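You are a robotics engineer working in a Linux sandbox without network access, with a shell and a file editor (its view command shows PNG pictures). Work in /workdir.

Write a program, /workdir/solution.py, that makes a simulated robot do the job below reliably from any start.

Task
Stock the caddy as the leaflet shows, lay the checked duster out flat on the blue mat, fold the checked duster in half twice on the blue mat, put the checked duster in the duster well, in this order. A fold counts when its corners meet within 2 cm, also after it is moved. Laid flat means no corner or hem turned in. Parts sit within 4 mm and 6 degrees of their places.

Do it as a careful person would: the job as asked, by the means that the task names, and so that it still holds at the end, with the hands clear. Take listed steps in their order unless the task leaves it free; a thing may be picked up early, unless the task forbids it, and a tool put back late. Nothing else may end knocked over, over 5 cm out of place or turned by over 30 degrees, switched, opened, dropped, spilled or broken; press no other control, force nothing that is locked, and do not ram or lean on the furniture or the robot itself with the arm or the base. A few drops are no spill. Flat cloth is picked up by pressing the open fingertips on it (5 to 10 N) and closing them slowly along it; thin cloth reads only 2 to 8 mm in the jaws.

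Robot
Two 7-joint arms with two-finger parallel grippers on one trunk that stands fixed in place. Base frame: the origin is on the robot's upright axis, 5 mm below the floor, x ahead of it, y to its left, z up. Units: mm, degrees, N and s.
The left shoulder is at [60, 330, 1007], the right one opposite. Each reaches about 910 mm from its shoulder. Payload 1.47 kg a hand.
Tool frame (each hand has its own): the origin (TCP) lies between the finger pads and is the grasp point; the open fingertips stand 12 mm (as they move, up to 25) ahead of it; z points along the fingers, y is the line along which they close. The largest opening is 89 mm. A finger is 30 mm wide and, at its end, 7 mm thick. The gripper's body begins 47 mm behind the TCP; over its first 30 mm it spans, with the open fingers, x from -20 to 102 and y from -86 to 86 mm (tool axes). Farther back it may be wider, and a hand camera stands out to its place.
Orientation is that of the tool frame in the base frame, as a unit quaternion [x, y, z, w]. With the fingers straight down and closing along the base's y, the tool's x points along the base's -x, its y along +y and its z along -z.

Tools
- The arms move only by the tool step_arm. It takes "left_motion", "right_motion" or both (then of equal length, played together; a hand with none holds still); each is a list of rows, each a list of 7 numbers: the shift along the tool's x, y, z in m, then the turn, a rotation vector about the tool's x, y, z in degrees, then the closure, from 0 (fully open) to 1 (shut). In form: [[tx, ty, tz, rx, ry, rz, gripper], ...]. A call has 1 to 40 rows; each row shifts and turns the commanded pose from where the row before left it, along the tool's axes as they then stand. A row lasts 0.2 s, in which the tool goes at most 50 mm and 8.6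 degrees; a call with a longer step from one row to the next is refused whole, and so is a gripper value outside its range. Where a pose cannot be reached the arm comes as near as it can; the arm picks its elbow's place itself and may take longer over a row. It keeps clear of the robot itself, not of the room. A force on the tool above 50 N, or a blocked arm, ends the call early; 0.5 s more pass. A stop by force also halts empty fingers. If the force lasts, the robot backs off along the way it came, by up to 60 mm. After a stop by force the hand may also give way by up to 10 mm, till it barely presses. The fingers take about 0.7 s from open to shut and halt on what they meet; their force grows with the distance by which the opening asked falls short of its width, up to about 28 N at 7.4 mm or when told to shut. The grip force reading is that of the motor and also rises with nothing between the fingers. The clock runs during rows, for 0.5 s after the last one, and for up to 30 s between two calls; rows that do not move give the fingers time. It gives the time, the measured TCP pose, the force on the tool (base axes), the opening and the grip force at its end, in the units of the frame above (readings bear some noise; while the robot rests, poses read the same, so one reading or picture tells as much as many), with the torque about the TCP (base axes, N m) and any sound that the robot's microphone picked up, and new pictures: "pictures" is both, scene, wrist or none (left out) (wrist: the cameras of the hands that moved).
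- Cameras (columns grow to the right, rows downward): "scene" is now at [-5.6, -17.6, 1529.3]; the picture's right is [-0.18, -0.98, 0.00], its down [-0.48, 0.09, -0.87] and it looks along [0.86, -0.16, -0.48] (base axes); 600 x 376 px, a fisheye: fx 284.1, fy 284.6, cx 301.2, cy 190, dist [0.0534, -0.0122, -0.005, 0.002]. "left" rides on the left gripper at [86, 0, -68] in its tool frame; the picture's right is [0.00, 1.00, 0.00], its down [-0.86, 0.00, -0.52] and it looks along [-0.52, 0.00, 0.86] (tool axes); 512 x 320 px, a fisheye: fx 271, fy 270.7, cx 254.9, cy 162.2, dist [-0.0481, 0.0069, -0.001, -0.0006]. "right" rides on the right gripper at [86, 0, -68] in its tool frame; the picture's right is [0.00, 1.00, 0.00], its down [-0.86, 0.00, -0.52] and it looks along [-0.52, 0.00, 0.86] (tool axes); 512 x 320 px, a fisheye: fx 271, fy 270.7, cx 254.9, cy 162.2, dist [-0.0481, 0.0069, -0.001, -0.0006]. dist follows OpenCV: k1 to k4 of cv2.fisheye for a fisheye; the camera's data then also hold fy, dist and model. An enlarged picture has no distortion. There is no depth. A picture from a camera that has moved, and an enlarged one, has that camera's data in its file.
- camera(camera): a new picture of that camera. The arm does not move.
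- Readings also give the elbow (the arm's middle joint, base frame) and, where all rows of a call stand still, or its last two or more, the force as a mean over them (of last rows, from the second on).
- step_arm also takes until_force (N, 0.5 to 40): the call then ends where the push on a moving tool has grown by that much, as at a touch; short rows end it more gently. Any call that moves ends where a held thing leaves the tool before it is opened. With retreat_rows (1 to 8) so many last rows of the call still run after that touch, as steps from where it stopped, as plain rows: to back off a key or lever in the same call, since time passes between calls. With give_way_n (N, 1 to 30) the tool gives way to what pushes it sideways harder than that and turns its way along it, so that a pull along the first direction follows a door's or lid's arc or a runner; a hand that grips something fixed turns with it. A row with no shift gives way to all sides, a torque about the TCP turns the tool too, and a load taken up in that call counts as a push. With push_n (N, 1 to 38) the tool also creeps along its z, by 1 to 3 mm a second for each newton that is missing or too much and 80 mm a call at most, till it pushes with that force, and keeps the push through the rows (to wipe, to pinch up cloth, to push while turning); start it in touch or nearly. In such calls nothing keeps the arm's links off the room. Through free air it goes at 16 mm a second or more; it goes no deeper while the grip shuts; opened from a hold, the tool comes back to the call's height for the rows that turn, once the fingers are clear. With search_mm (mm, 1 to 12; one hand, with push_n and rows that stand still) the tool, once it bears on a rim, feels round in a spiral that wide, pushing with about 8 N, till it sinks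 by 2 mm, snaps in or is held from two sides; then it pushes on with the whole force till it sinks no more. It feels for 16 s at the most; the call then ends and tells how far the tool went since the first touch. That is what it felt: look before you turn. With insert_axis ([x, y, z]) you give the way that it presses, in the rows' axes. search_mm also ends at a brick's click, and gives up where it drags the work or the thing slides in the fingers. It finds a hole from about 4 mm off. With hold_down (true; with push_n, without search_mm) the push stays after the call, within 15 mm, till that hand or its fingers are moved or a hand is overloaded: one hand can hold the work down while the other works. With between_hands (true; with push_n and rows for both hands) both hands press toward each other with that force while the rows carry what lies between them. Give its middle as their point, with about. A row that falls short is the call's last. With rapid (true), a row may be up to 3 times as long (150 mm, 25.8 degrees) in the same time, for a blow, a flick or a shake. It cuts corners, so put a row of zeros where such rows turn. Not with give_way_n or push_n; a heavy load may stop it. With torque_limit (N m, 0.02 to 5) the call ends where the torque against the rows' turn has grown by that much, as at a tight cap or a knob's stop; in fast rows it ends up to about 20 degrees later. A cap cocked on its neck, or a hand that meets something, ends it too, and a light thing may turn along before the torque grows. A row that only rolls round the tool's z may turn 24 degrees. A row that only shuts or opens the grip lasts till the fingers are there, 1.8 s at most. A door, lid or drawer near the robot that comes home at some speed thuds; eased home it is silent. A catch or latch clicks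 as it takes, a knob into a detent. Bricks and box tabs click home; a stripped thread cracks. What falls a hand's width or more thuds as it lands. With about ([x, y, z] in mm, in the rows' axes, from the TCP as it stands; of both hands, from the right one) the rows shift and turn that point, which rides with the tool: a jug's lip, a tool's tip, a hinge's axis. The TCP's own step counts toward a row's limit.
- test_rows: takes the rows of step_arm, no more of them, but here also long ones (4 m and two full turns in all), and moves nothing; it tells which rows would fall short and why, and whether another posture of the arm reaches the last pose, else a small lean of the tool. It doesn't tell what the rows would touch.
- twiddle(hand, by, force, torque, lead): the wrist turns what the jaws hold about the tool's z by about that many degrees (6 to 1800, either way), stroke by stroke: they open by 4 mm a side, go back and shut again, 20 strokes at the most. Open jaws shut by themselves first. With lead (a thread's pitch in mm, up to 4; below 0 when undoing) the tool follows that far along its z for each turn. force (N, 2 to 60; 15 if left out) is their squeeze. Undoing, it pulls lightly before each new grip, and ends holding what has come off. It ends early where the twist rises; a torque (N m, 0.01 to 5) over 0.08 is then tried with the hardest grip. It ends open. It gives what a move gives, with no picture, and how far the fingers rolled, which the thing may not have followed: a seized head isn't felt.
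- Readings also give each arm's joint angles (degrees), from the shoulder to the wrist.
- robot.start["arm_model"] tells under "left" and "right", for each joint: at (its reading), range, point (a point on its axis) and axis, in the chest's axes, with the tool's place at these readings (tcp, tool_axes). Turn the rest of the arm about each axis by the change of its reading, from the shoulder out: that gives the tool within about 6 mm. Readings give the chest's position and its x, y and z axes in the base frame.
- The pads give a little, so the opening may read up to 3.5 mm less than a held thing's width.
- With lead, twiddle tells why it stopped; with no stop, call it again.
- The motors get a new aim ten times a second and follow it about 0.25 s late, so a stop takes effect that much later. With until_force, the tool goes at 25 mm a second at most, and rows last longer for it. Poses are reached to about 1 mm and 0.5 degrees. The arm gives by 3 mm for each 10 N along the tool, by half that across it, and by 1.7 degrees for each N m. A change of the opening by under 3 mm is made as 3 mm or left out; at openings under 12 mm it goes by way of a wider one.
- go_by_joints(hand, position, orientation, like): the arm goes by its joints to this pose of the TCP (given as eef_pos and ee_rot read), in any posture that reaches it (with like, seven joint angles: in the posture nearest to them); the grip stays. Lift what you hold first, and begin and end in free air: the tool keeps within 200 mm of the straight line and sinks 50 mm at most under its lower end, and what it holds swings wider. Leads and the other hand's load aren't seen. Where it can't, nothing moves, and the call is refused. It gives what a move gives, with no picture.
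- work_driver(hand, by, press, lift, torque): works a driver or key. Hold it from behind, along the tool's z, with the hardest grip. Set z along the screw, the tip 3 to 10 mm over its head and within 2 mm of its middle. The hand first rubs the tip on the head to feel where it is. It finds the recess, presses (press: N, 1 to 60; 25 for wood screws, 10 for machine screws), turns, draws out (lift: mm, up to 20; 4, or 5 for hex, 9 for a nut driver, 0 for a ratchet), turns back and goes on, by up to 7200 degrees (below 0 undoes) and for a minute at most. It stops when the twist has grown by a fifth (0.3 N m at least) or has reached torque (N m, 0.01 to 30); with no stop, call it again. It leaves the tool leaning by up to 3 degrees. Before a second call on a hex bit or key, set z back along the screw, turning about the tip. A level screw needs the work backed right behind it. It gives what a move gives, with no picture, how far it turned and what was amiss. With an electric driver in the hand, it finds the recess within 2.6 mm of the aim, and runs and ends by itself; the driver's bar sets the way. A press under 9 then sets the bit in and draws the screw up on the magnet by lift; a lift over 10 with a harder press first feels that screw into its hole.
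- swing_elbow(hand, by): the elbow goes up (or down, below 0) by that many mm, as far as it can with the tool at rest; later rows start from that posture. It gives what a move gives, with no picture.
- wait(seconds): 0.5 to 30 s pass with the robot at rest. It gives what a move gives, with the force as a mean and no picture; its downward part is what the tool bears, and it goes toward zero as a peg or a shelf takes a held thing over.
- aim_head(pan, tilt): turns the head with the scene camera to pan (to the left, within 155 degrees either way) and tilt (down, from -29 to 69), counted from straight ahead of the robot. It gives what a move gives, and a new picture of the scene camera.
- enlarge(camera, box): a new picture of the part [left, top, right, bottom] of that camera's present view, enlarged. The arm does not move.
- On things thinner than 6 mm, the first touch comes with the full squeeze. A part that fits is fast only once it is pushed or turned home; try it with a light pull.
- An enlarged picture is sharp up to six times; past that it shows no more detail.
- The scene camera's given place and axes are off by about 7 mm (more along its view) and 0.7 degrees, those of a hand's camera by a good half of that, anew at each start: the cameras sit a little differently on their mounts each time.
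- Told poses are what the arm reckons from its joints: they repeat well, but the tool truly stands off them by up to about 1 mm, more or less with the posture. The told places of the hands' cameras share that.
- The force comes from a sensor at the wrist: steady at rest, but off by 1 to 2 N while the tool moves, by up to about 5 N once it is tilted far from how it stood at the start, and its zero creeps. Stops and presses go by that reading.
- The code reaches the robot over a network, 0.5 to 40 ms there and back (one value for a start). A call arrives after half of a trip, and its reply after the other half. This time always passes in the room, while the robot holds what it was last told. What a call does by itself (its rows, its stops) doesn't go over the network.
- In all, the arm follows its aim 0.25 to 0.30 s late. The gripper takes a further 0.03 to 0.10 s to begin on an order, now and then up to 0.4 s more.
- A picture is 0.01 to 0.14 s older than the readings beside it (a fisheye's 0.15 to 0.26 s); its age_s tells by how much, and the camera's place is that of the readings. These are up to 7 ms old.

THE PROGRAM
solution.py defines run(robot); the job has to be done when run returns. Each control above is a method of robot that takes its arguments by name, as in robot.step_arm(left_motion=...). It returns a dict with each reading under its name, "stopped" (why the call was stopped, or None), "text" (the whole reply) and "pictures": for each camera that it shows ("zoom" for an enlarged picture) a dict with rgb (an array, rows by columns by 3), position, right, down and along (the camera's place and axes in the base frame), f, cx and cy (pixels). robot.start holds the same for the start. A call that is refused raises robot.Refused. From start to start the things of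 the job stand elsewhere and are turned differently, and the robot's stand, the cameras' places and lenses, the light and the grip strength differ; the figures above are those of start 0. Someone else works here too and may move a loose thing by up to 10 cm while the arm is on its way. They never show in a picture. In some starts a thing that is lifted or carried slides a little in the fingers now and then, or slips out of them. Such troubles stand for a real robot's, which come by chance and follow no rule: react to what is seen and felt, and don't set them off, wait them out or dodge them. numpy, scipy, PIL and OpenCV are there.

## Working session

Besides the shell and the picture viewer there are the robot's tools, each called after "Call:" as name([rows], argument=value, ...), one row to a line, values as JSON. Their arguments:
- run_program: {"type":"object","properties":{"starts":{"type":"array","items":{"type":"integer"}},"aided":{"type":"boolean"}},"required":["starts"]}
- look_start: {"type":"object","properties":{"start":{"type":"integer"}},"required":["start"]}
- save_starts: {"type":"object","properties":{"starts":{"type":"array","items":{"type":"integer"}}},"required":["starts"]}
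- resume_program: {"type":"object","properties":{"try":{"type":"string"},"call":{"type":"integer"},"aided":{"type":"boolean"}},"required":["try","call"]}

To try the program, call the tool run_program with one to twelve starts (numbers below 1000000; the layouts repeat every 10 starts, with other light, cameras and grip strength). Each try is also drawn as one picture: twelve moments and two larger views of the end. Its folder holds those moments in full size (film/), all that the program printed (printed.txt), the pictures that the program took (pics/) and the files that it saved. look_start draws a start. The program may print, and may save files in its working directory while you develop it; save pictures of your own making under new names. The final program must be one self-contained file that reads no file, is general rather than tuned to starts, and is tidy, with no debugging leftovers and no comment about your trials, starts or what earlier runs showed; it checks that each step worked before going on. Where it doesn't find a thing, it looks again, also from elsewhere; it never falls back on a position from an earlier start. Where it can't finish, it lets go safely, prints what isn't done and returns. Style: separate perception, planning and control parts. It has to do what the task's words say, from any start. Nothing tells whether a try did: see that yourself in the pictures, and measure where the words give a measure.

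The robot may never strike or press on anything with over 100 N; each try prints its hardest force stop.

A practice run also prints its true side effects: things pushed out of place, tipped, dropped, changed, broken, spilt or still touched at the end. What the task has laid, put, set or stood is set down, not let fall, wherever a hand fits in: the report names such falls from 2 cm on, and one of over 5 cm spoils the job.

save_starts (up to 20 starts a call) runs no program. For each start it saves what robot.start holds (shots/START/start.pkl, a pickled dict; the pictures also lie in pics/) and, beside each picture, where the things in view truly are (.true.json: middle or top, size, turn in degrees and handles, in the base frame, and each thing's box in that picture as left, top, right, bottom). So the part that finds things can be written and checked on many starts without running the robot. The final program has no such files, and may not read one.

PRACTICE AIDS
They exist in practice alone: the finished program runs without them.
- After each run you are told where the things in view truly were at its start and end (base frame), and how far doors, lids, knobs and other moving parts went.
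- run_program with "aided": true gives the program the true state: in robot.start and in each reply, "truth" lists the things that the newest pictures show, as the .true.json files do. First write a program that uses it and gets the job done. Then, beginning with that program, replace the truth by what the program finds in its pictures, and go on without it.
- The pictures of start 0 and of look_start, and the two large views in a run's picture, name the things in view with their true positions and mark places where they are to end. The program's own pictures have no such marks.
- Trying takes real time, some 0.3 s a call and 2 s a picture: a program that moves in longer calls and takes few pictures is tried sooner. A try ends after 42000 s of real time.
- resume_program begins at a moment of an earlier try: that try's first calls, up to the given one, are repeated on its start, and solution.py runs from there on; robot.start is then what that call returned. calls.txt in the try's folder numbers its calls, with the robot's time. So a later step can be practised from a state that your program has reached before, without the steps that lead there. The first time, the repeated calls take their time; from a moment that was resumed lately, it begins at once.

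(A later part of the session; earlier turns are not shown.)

View /workdir/tmp/a.png

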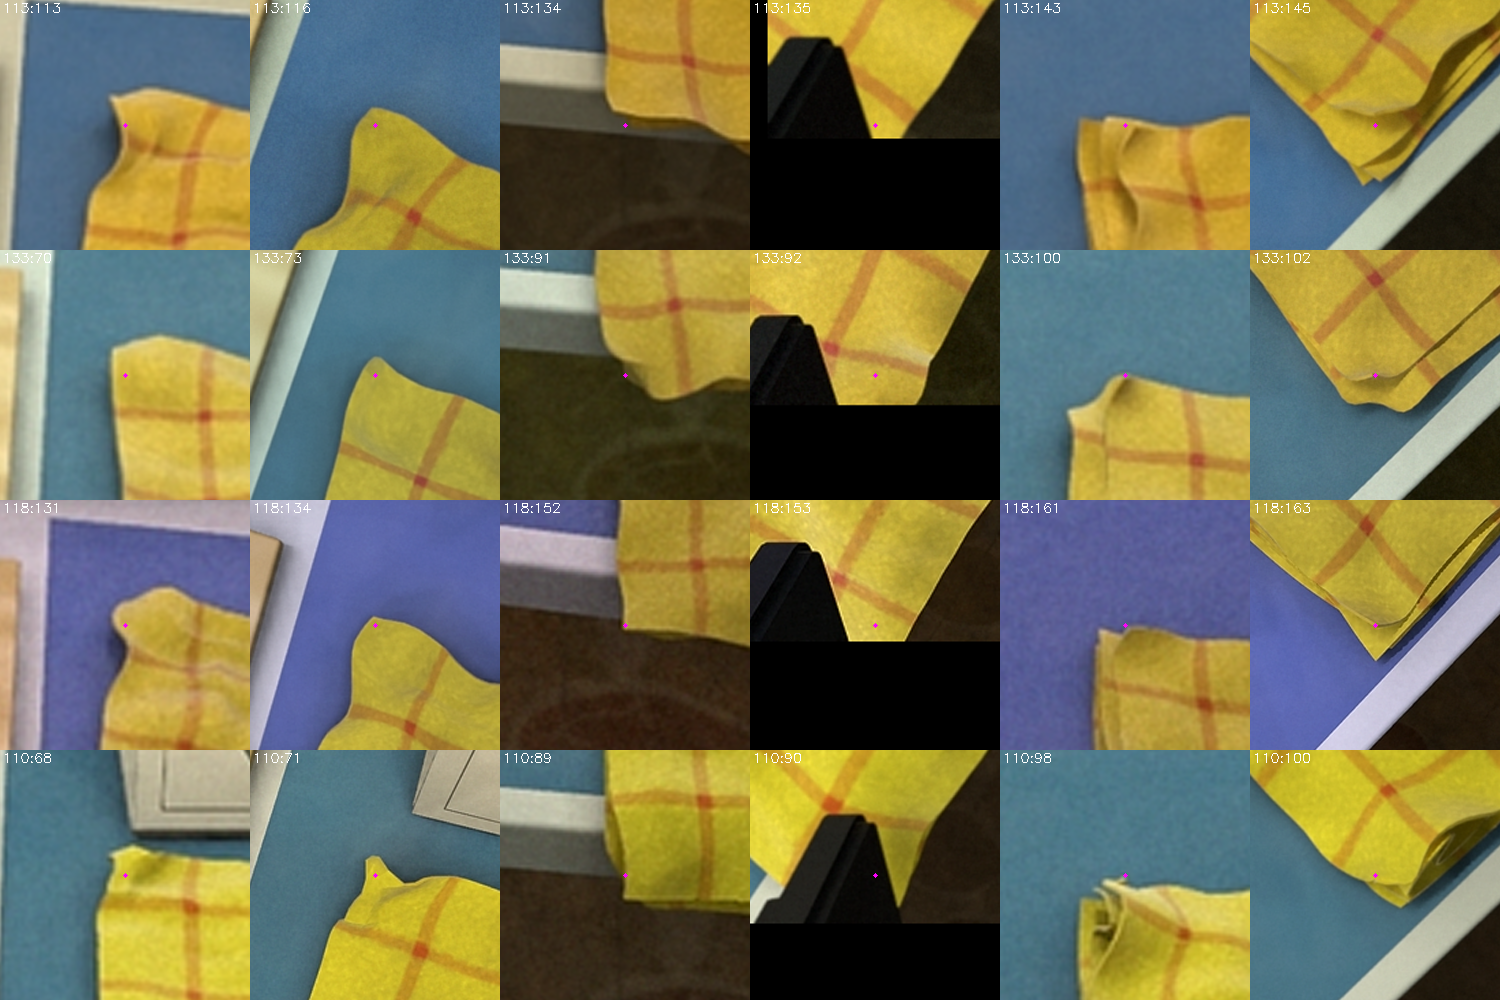

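```bash
cd /workdir; ls; wc -l src/*
```

```text
__pycache__
build.sh
exp
last.sh
lg.sh
lib.py
mk.sh
mksite.py
mont.py
old
ortho.py
pick.py
pics
res.sh
runs
shots
show.py
sm.sh
solution.py
src
src_040
src_064
src_090
src_094
src_097
src_104
src_109
start0
tmp
    88 src/dev.py
    85 src/explib.py
   195 src/p1_base.py
   196 src/p2_models.py
   264 src/p3_see.py
   270 src/p4_parts.py
   230 src/p5_cloth.py
   144 src/p6_plan.py
   244 src/p75_clothplan.py
   142 src/p7_partplan.py
   213 src/p8_control.py
    77 src/p90_site.py
   208 src/p92_stock.py
   482 src/p94_duster.py
    66 src/p96_run.py
  2904 total
```

```bash
cd /workdir; sed -n 1,460p src/p94_duster.py
```

```text
# ======================================================================================
# The job: the duster
# ======================================================================================

TIP_DEPTH, DEEP_DEPTH, SHARP_CORNER, SPREADING_ROUNDS = 19, 28, 17, 20


class ClothHandler:
    """Looks at the duster, pinches it and lets it go."""

    def __init__(self, site):
        self.site, self.arms, self.mat = site, site.arms, site.mat
        self.ahead, self.left = site.mat.R[:, 0], site.mat.R[:, 1]
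        sheet = self.look()
        self.warmth, foot = sheet.warmth, leaflet_foot(sheet.view, self.mat)
        self.relief = site.relief([box.placed(self.mat) for box in leaflet_boxes(foot)])
        # Where its far left corner is to lie (in the mat's frame): as nearly between the arms as the mat allows.
        self.far_hem = min(115, foot - 40)
        self.left_hem = float(np.clip(100 - self.mat.p[1], 100, 215))
        DEV["D"] = self; log("foot", foot, self.far_hem, self.left_hem)  # DEV

    def outline_in(self, view, near=None):
        """The duster on the mat; near the table's front edge, with what juts out over it."""
        if near is not None and self.mat.local(near)[0] < TABLE_EDGE + 30:
            frame = self.mat * Pose([TABLE_EDGE + 35, -4, 0])
            return Silhouette(view, frame, (90, MAT_SIZE[1] / 2 + 10), least_light=0.5, near=near)
        return Silhouette(view, self.mat * Pose([-6, -4, 0]), MAT_SIZE / 2 + [7, 10], near=near)

    def look(self, hands=HANDS):
        """The duster on the mat, seen from the head with these hands out of the way."""
        self.arms.park({hand: CLEAR_OF_MAT[hand] for hand in hands})
        DEV["tag"] = "s"  # DEV
        sheet = self.outline_in(self.site.cameras.look("scene", self.mat.p, 300))
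        log_cloth(self, sheet)  # DEV
        return sheet

    def refind(self, view, tip, reach):
        found = self.outline_in(view, tip.p + 8 * tip.inward).refind(tip, reach)
        if found is None:
            raise Trouble("the duster has been moved")
        return found

    def approach(self, paths):
        """Moves these hands, while a hand that has nothing to do goes out of their way."""
        idle = {hand: CLEAR_OF_MAT[hand] for hand in HANDS if not self.arms.holds(hand)
                and norm(self.arms.pose(hand).p - CLEAR_OF_MAT[hand].p) > 10}
        self.arms.travel({**idle, **paths}, settle=3)

    def view_from_above(self, hand, point, radius):
        self.arms.closure[hand] = 0.0
        self.approach({hand: peek_pose(hand, point)})
        DEV["tag"] = "peek"  # DEV
        return self.site.cameras.look(hand, point, radius)

    def peek(self, tip):
        """Finds a tip with the nearer hand's camera from straight above, where its height does not matter."""
        hand = min(HANDS, key=lambda side: abs(norm(tip.p - SHOULDERS[side]) - 650))
        return self.refind(self.view_from_above(hand, tip.p, 100), tip, 35)

    def hover(self, pinches):
        for hand, pinch in pinches.items():
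            self.arms.closure[hand] = closure_for(pinch.opening)
        self.approach({hand: pinch.pose.shifted(160 * UP) for hand, pinch in pinches.items()})
        self.arms.move({hand: pinch.pose.shifted(PINCH_HOVER * UP) for hand, pinch in pinches.items()}, settle=3)

    def set_down(self, pinches):
        arms = self.arms
        for hand, pinch in pinches.items():
            arms.closure[hand] = closure_for(pinch.opening)
        arms.move({hand: [pinch.pose.shifted(rise * UP - pinch.shift) for rise in (35, 9)]
                   for hand, pinch in pinches.items()}, speed=90)
        for hand in pinches:
            arms.touch(hand, arms.pose(hand).shifted(-25 * UP), 3, speed=12)

    def stroke(self, pinches, force, opening):
        """Sets the fingertips down and moves them along the cloth to this opening."""
        arms = self.arms
        self.set_down(pinches)
        arms.press_and_grip({hand: pinch.shift for hand, pinch in pinches.items()}, force, opening)
        forces = [arms.force(hand) for hand in pinches]  # DEV
        arms.firm_up(pinches)
        arms.lift(pinches, 14, 60)
        log("gather" if opening == 0 else "smooth", DEV["n"], [(h, self.mat.local(p.point)[:2], tool_coordinates(h, p.pose)[3:].round(), p.opening, arms.opening(h)) for h, p in pinches.items()], forces)  # DEV

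    def gather(self, pinches):
        self.stroke(pinches, 7, 0)

    def take(self, pinches, reach=35):
        """Pinches tips one after the other, each where the hand's camera finds it."""
        self.hover(pinches)
        for hand, pinch in pinches.items():
            for deeper in (0, 4, 9, 16):
                DEV["tag"] = "hover"  # DEV
                view = self.site.cameras.look(hand, pinch.tip.p, 65 + reach)
                aimed = pinch.aimed_at(self.refind(view, pinch.tip, reach), deeper)
                self.gather({hand: aimed})
                if self.arms.opening(hand) > DOUBLED_CLOTH:
                    break
                self.arms.move({hand: aimed.pose.shifted(6 * UP)}, speed=60)
                self.arms.grip({hand: aimed.opening})
                self.arms.move({hand: pinch.pose.shifted(PINCH_HOVER * UP)}, speed=120, settle=3)
            else:
                raise Trouble("the duster could not be pinched")

    def rise(self, hands):
        self.arms.lift(hands, 30, 60)
        self.arms.lift(hands, 170, 200)

    def release(self, hands):
        self.arms.grip(dict.fromkeys(hands, RELEASE_OPENING))
        self.arms.play(self.arms.rows_along({hand: [self.arms.pose(hand) * Pose(-32 * UP)] for hand in hands}, 50))
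        self.arms.lift(hands, 150, 200)

    def lay_down(self, paths, speed):
        """Follows the paths, lets go at their ends and rises."""
        self.arms.move(paths, speed=speed, loaded=True)
        log_truth(self, "down")  # DEV
        self.release(paths)

    def carry(self, pinches, paths, least_opening):
        """Pinches the cloth and lays it down along the paths."""
        self.hover(pinches)
        self.stroke(pinches, 5, 0)
        record(self, "pinched", pinches)  # DEV
        if min(map(self.arms.opening, pinches)) < least_opening:
            raise Trouble("the fingers did not catch the duster")
        self.lay_down(paths, 90)

    def shove(self, points, motions, opening):
        """Presses open fingers on the cloth at these points, from left to right, and slides it through the motions."""
        crews = [[hand] for hand in HANDS] if len(points) == 2 else [HANDS]
        presses = choose([[press for hand in crew
                           for press in shoving_options(hand, point, self.left, opening, motions, self.relief)]
                          for crew, point in zip(crews, points)])
        self.hover(presses)
        self.set_down(presses)
        self.arms.wipe({hand: [motion * self.arms.pose(hand) for motion in motions] for hand in presses}, 3)
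        log("slid", [(h, p.tilt, self.arms.force(h)) for h, p in presses.items()])  # DEV
        self.rise(presses)
        return self.look()

    def let_go(self):
        """Frees the hands: they back away from the table's edge, or trail what they hold onto the mat, and rise."""
        arms = self.arms
        arms.aims.clear()
        for hand in HANDS:
            if np.all(self.mat.local(arms.pose(hand).p)[::2] < (TABLE_EDGE, 50)):
                arms.grip({hand: max(arms.opening(hand), 30)})
                arms.play(arms.rows_along({hand: [arms.pose(hand).shifted(-40 * self.ahead)]}, 50))
        self.raise_empty_hands()
        for _ in range(3):
            paths = {hand: plan_putting_back(hand, arms.pose(hand), self.mat) for hand in HANDS if arms.holds(hand)}
            if paths and not arms.play(arms.rows_along(paths, 100)):
                self.release(paths)
        arms.grip(dict.fromkeys(HANDS, 30))
        self.raise_empty_hands()

    def raise_empty_hands(self):
        arms, level = self.arms, self.mat.p[2] + 180
        arms.lift([hand for hand in HANDS if not arms.holds(hand) and arms.pose(hand).p[2] < level], 170, 120)


class Spreader(ClothHandler):
    """Turns the heap into a flat square."""

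    def spread(self, loose_side=180):
        """Lays the duster out until it lies flat and true. A heap is first taken at loose_side."""
        setbacks = refusals = 0
        for attempt in range(SPREADING_ROUNDS):
            corners = None
            try:
                sheet = self.fetch()
                if sheet.lies_open():
                    sheet, corners = self.smooth_corners(sheet)
                    if corners and self.suits_folding(sheet, corners, refusals):
                        record(self, "FLAT", corners); log("FLAT")  # DEV
                        return sheet
                    refusals += 1
                rank = setbacks // 2 + (refusals % 3 == 0 and bool(corners))
                pinches, yaws = self.take_hem(sheet, corners, rank) or self.draw_out(sheet, loose_side)
                self.lay_out(pinches, yaws, self.stretch(pinches, yaws))
                setbacks = 0
            except Trouble:
                setbacks += 1
                log("TROUBLE", traceback.format_exc().splitlines()[-1])  # DEV
                self.let_go()
                if setbacks == 7:
                    raise
            loose_side = 180 + 70 * np.sin(2 * attempt + 1)
        raise Trouble("the duster does not lie flat")

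    def fetch(self):
        """Gives the duster on the mat, after bringing it back from the table's edge, the well or the way to it."""
        for _ in range(3):
            sheet = self.look()
            if sheet.share > 0.12 and self.mat.local(sheet.middle)[1] < 190:
                depths = self.mat.local(sheet.outline)[:, 0]
                if np.sum(depths < TABLE_EDGE + 5) > 100 and depths.max() < self.far_hem - 25:
                    return self.shove(sheet.inner_points()[:1], [Pose(45 * self.ahead)], 80)
                return sheet
            self.arms.park(PARKED)
            frame = self.site.caddy * Pose([-30, -110, 5])
            sheet = Silhouette(self.site.cameras.look("scene", frame.p, 300), frame, (190, 220), 0.72 * self.warmth)
            self.carry(*plan_fetching(sheet.inner_points(), self.relief), 0.5)
        raise Trouble("the duster does not come back onto the mat")

    def smooth_corners(self, sheet):
        """Measures the corners closely and smooths blunt ones; gives the sheet and, if all four show, the corners."""
        for tolerances in ((8, -np.inf, -np.inf, 8), (14,) * 4, (np.inf,) * 4):
            sheet = sheet if self.lies_square(sheet) else self.straighten(sheet)
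            try:
                corners = [self.peek(corner) for corner in sheet.corners]
            except Trouble:
                return sheet, None
            log("peek", DEV["n"], [(self.mat.local(t.p)[:2].round(), round(t.bluntness)) for t in corners]); DEV["quad"] = sheet; record(self, "PEEK", corners)  # DEV
            blunt = [corner for corner, tolerance in zip(corners, tolerances) if corner.bluntness > tolerance]
            if not blunt:
                return sheet, corners
            for corner in blunt:
                self.smooth(corner)
                self.pat(self.peek(corner))
            sheet = self.look()

    def smooth(self, corner):
        """Strokes a corner outward with opening fingers, if a hand can get there."""
        start = corner.p + 30 * corner.inward
        options = [option for hand in HANDS for option in smoothing_options(hand, start, -corner.inward, self.relief)]
        if options:
            strokes = choose([options])
            self.hover(strokes)
            self.stroke(strokes, 5, SMOOTHING_SPAN)
            self.arms.lift(strokes, 150, 200)

    def pat(self, corner):
        """Pushes a tip that stands up outward and presses it down, if a hand can get there."""
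        options = [option for hand in HANDS for option in patting_options(hand, corner, self.relief)]
        if options:
            (hand, pat), = choose([options]).items()
            self.hover({hand: pat})
            path = [pat.pose.shifted(rise * UP - back * pat.shift) for rise, back in ((35, 1), (9, 1), (8, 0))]
            self.arms.move({hand: path}, speed=60)
            self.arms.press([hand], 6)
            self.arms.lift([hand], 150, 200)

    def lies_square(self, sheet):
        """Whether an open cloth lies wholly on the mat, and along its sides."""
        return np.all(np.abs(self.mat.local(sheet.outline)[:, :2]) < MAT_SIZE / 2) and abs(sheet.skew()) < 12

    def straighten(self, sheet):
        goal = self.mat([self.far_hem - DUSTER_SIZE / 2 + 6, self.left_hem - DUSTER_SIZE / 2, 0])
        lead = sheet.middle + 70 * unit(goal - sheet.middle)
        return self.shove([lead], [displacement(sheet.middle, goal, -sheet.skew())], 80)

    def suits_folding(self, sheet, corners, leniency):
        log("misfit", fold_misfit(sheet.quad()), fold_misfit(np.array([c.apex for c in corners])), self.lies_square(sheet))  # DEV
        return (max(corner.bluntness for corner in corners) <= SHARP_CORNER + leniency / 2 and self.lies_square(sheet)
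                and fold_misfit(sheet.quad()) < 10 + 2 * leniency and sheet.share > 1 - leniency / 200)

    def draw_out(self, sheet, side):
        """Lifts the heap by its tip on this side and trails it across the mat; the left hand takes the trailing end."""
        pinches = choose([tip_options("right", sheet.extreme(toward(side)), DEEP_DEPTH, self.relief)])
        stations = [(pinches["right"].point + 180 * UP, pinches["right"].yaw),
                    *((self.mat([-60, y, z]), -30) for y, z in ((190, 390), (165, 340), (20, 150), (-60, 85)))]
        path = plan_route(pinches, {"right": stations}, self.relief)["right"]
        self.take(pinches, reach=60)
        self.arms.move({"right": path[:2]}, speed=180, settle=4)
        self.arms.move({"right": path[2:]}, speed=140)
        tail = self.look(["left"]).extreme(self.left)
        left = choose([tip_options("left", tail, DEEP_DEPTH, self.relief), [Option("right", path[-1], 0)]],
                      rises=(0, PINCH_HOVER, 160))["left"]
        self.take({"left": left}, reach=60)
        return {"left": left, **pinches}, {"left": -45, "right": 45}

    def take_hem(self, sheet, corners, rank):
        """Pinches the two tips that most likely are the ends of a hem, or the pair of this rank after them, if any.

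        Gives the pinches and how each is to be turned. Once all corners show, the blunter ones are taken.
        """
        if sheet.share < 0.42:
            return None
        if corners:
            pairs = [((a.bluntness + b.bluntness) / 30, (a, b)) for a, b in zip(corners, corners[1:] + corners[:1])]
        else:
            pairs = [(sheet.hem_likeness(a, b), (a, b)) for a, b in itertools.combinations(sheet.tips(), 2)
                     if norm(a.p - b.p) > 130]
        plans = []
        for merit, pair in sorted(pairs, key=lambda scored: -scored[0])[:5]:
            for tips in (dict(zip(HANDS, pair)), dict(zip(HANDS, pair[::-1]))):
                line = unit(tips["left"].p - tips["right"].p)
                face = np.sign(np.cross(line, sheet.middle - tips["right"].p)[2])
                goals = {hand: Tip(self.mat([self.far_hem, y, 0]), face * unit(-self.ahead + side * self.left))
                         for hand, y, side in (("left", self.left_hem, -1), ("right", self.left_hem - DUSTER_SIZE, 1))}
                if line @ self.left > -0.3:
                    with contextlib.suppress(Trouble):
                        pinches = choose([tip_options(hand, tip, TIP_DEPTH if tip.trueness > 0.55 else DEEP_DEPTH,
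                                                      self.relief, goals[hand]) for hand, tip in tips.items()],
                                         rises=(0, -PINCH_HOVER))
                        cost = sum(pinch.cost for pinch in pinches.values()) / 500 - 0.1 * line @ self.left
                        plans.append((merit - cost, pinches, goals))
                        log("   pair", [(self.mat.local(t.p)[:2].round(), t.trueness) for t in tips.values()], merit, cost)  # DEV
        if len(plans) <= rank:
            return None
        _, pinches, goals = sorted(plans, key=lambda plan: -plan[0])[rank]
        self.take(pinches, reach=50)
        return pinches, {hand: pinches[hand].yaw_for(goal.inward, goal.p) for hand, goal in goals.items()}

    def stretch(self, pinches, yaws):
        """Lifts the cloth and draws the hands apart until it is taut; gives the width between them."""
        held = {hand: self.arms.pose(hand)(pinch.pose.local(pinch.point)) for hand, pinch in pinches.items()}
        slack = np.clip(norm(held["left"] - held["right"]), 130, 215)
        stations = {}
        for hand, y in (("left", 185), ("right", 185 - slack)):
            low, high = at_height(held[hand], self.mat.p[2] + 110), self.mat([-80, y, 310])
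            yaw = tool_coordinates(hand, self.arms.pose(hand))[3]
            stations[hand] = [(low + share * (high - low), yaw + share * (yaws[hand] - yaw)) for share in (0.1, 0.5, 1)]
        paths = plan_route(pinches, stations, self.relief)
        self.arms.move(paths, speed=160, loaded=True)
        self.arms.touch("right", paths["right"][-1].shifted((slack - 420) * self.left), 2.5)
        width = norm(self.arms.pose("left")([0, 0, 25]) - self.arms.pose("right")([0, 0, 25]))
        log("width", width, self.arms.force("right"), [self.arms.opening(h) for h in HANDS])  # DEV
        if min(map(self.arms.opening, HANDS)) < 1:
            raise Trouble("the duster slipped out of the fingers")
        return width

    def lay_out(self, pinches, yaws, width):
        """Lets the cloth hang in front of the table and draws it over the edge onto the mat."""
        inset = norm(pinches["left"].point - pinches["left"].tip.p) / np.sqrt(2)
        end = self.far_hem - inset - np.interp(width, (285, 335), (0, 45))
        left = min(max(self.left_hem - inset, width - 205), 195)
        stations = {hand: [(self.mat([x, left + offset, z]), yaws[hand])
                           for x, z in ((-250, 295), (-250, 200), (-150, 90), (end - 40, 22), (end, 4))]
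                    for hand, offset in (("left", 0), ("right", 4 - width))}
        self.lay_down(plan_route(pinches, stations, self.relief), 140)


class Folder(Spreader):
    """Folds the duster: takes its near hem over the table's edge, turns it over and lays that hem on the other one."""

    def turn_left(self, sheet, width):
        """Slides cloth of this width to the mat's front with a quarter turn, during which it stays on the mat."""
        quad, goal = sheet.quad(), self.mat([width / 2 - 180, np.clip(-self.mat.p[1], 0, 95), 0])
        middle, spin, room = quad.mean(0), 90 - sheet.skew(), MAT_SIZE / 2 + 5 - norm(quad[2] - quad[0]) / 2
        pivot = self.mat([*np.clip(self.mat.local(goal)[:2], -room, room), 0])
        stations = ((pivot, spin / 20), (pivot, spin / 2), (pivot, spin * 0.9), (goal, spin))
        return self.shove([middle], [displacement(middle, *station) for station in stations], 80)

    def push_over_edge(self, sheet, layers):
        """Slides the cloth until its near hem juts out over the table's edge; gives the head's view and the corners."""
        right, left = self.peek(sheet.corners[0]).p, self.peek(sheet.corners[3]).p
        middle, along = (right + left) / 2, unit(left - right)
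        side = min(self.mat.local(middle)[1], 170 - norm(left - right) / 2)
        goal = self.mat([TABLE_EDGE - OVERHANGS[layers], side, 0])
        motion, inward = displacement(middle, goal, heading(self.left) - heading(along)), np.cross(along, UP)
        if layers == 1:
            slid = self.shove([left + 60 * inward - 50 * along, right + 60 * inward + 50 * along], [motion], 60)
        else:
            slid = self.shove([middle + 75 * inward], [motion], 80)
        DEV["F"] = dict(K0=self.mat.local(true_corners()), n0=DEV["n"], rigid=self.mat.local(motion(np.array([left, right])))) if DEV["truth"] else {}  # DEV
        return slid.view, [self.peek(Tip(motion(corner.p), motion.R @ corner.inward)) for corner in sheet.corners]

    def scoop(self, hand, corner, layers):
        """Raises the lower finger under a jutting corner and shuts the upper one on it; gives the fingertips' place."""
        arms = self.arms
        grip = vec(SCOOP_X, self.mat.local(corner.p)[1] - OUTWARD[hand] * SCOOP_DEPTHS[layers], 0)
        path = functools.partial(side_paths, self.relief, {hand: grip})
        arms.closure[hand] = closure_for(SCOOP_OPENING)
        self.approach(path([(-10, 30, 170, 0)], SCOOP_OPENING))
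        for _ in range(2):
            arms.move(path(SCOOPING, SCOOP_OPENING), speed=70, settle=0)
            joints(self, "low"); wrists(self, "under", hands=[hand])  # DEV
            arms.move(path(RAISING, SCOOP_OPENING), speed=30, settle=1)
            wrists(self, "scooped", hands=[hand])  # DEV
            arms.move_and_grip(path([(0, 3, 2, 0)], 36), 36, 30)
            arms.move_and_grip(path([(0, 0, 3, 0)]), 0, 12)
            arms.firm_up([hand])
            wrists(self, "shut", hands=[hand]); DEV["F"]["op"] = [arms.opening(h) for h in HANDS]  # DEV
            if -0.4 < arms.opening(hand) - LAYER * layers < 2.5:
                return grip
            arms.move_and_grip(path([(-3, 5, 0, 0)], 36), 36, 30)
            arms.move_and_grip(path([(-32, 45, 20, 0)], SCOOP_OPENING), SCOOP_OPENING, 50)
        raise Trouble("the fingers did not catch the hem")

    def take_corners(self, sheet, layers, hands):
        """Grips the near corners by their faces; gives the head's view and the corners from before, and the grips."""
        for _ in range(3):
            if not sheet.has_layers(layers):
                break
            try:
                view, corners = self.push_over_edge(sheet, layers)
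                return view, corners, {hand: self.scoop(hand, corners[k], layers) for hand, k in zip(hands, (3, 0))}
            except Trouble:
                log("TROUBLE", traceback.format_exc().splitlines()[-1])  # DEV
                self.let_go()
                sheet = self.fetch()
        raise Trouble("the duster's corners could not be taken")

    def fold(self, sheet, layers):
        """Folds the near half of the cloth onto the far half."""
        arms, mat, relief = self.arms, self.mat, self.relief
        before, (right, far_right, far_left, left), grips = self.take_corners(sheet, layers, HANDS)
        held, free = mat.local([left.apex, right.apex]), mat.local([far_left.apex, far_right.apex])
        arms.move(side_paths(relief, grips, PULLING), speed=80, loaded=True)
        joints(self, "pulled"); DEV["tag"] = "pulled"  # DEV
        after = self.site.cameras.look("scene", mat.p, 300)
        pulled = mat.local([follow_corner(corner, before, after, mat.R @ PULLED) for corner in (far_left, far_right)])
        spin = heading(pulled[0] - pulled[1]) - heading(free[0] - free[1])
        pull = displacement(free.mean(0), pulled.mean(0) + CREEP, spin)
        motion = pull * best_fold(held, free, (1, 1) if layers == 1 else (1, 0.2))
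        places = {hand: motion(grip) for hand, grip in grips.items()}
        DEV["F"].update(tips=[mat.local(arms.pose(h)([0, 0, 25])) for h in HANDS], held=held, free=free, pulled=pulled, grips=grips, places=places, aimed=motion(held), K1=mat.local(true_corners()), n1=DEV["n"]) if DEV["truth"] else None  # DEV
        arms.move(plan_turning_over(relief, grips, places), speed=75, loaded=True)
        wrists(self, "down"); joints(self, "down"); log_truth(self, "down"); DEV["F"].update(K2=mat.local(true_corners()), tips2=[mat.local(arms.pose(h)([0, 0, 25])) for h in HANDS]) if DEV["truth"] else None  # DEV
        if min(map(arms.opening, HANDS)) < 0.7:
            raise Trouble("the duster slipped out of the fingers")
        arms.move_and_grip(side_paths(relief, places, WITHDRAWING[:1], SIDE_RELEASE), SIDE_RELEASE, 20)
        arms.move(side_paths(relief, places, WITHDRAWING[1:2], SIDE_RELEASE), speed=60, settle=0)
        arms.move(side_paths(relief, places, WITHDRAWING[2:], SIDE_RELEASE), settle=0)
        return self.look()

    def press_crease(self, sheet):
        """Presses both ends of the near side down, so that no loop stands there."""
        right, _, _, left = sheet.quad()
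        along = unit(left - right)
        points = np.array([left - 48 * along, right + 48 * along]) + 10 * np.cross(along, UP)
        presses = choose([pinch_options(hand, point, along, 60, self.relief) for hand, point in zip(HANDS, points)])
        self.hover(presses)
        self.arms.move({hand: press.pose.shifted(22 * UP) for hand, press in presses.items()}, speed=90)
        self.arms.press(HANDS, 6, rows=16)
        self.rise(HANDS)
        return self.look()

    def corners_meet(self, square):
        """Whether no corner juts out of the stack, and the fingertips feel all its layers within 2 cm of its point."""
        corner, heights = self.peek(square.corners[3]), []
        self.arms.closure["left"] = 1.0
        self.approach({"left": probing_pose("left", corner, 45).shifted(60 * UP)})
        for depth in (45, 17):
            pose = probing_pose("left", corner, depth)
            self.arms.move({"left": [pose.shifted(rise * UP) for rise in (35, 12)]}, speed=90, settle=1)
            self.arms.press(["left"], 5)
            heights.append(self.arms.pose("left").p[2])
            self.arms.lift(["left"], 30, 60)
        self.arms.lift(["left"], 150, 200)
        DEV["probes"] = heights; DEV["v1"] = self.mat.local(corner.p); log("CHECK", heights[1] - heights[0], round(corner.bluntness), round(corner.lopsidedness))  # DEV
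        return max(corner.bluntness, abs(corner.lopsidedness)) < 13 and heights[1] > heights[0] - LAYER / 2

    def fold_twice(self, sheet):
        """Leaves a square with the duster's four corners at the near left."""
        strip = self.fold(sheet, 1)
        record(self, "F1", strip)  # DEV
        if not strip.has_layers(2):
            raise Trouble("the first fold went wrong")
        strip = self.turn_left(self.press_crease(strip), DUSTER_SIZE)
        record(self, "TURNED", strip)  # DEV
        square = self.fold(strip, 2)
        record(self, "F2", square)  # DEV
        if not (square.has_layers(4) and self.corners_meet(self.turn_left(square, DUSTER_SIZE / 2))):
            raise Trouble("the duster's corners do not meet")
```

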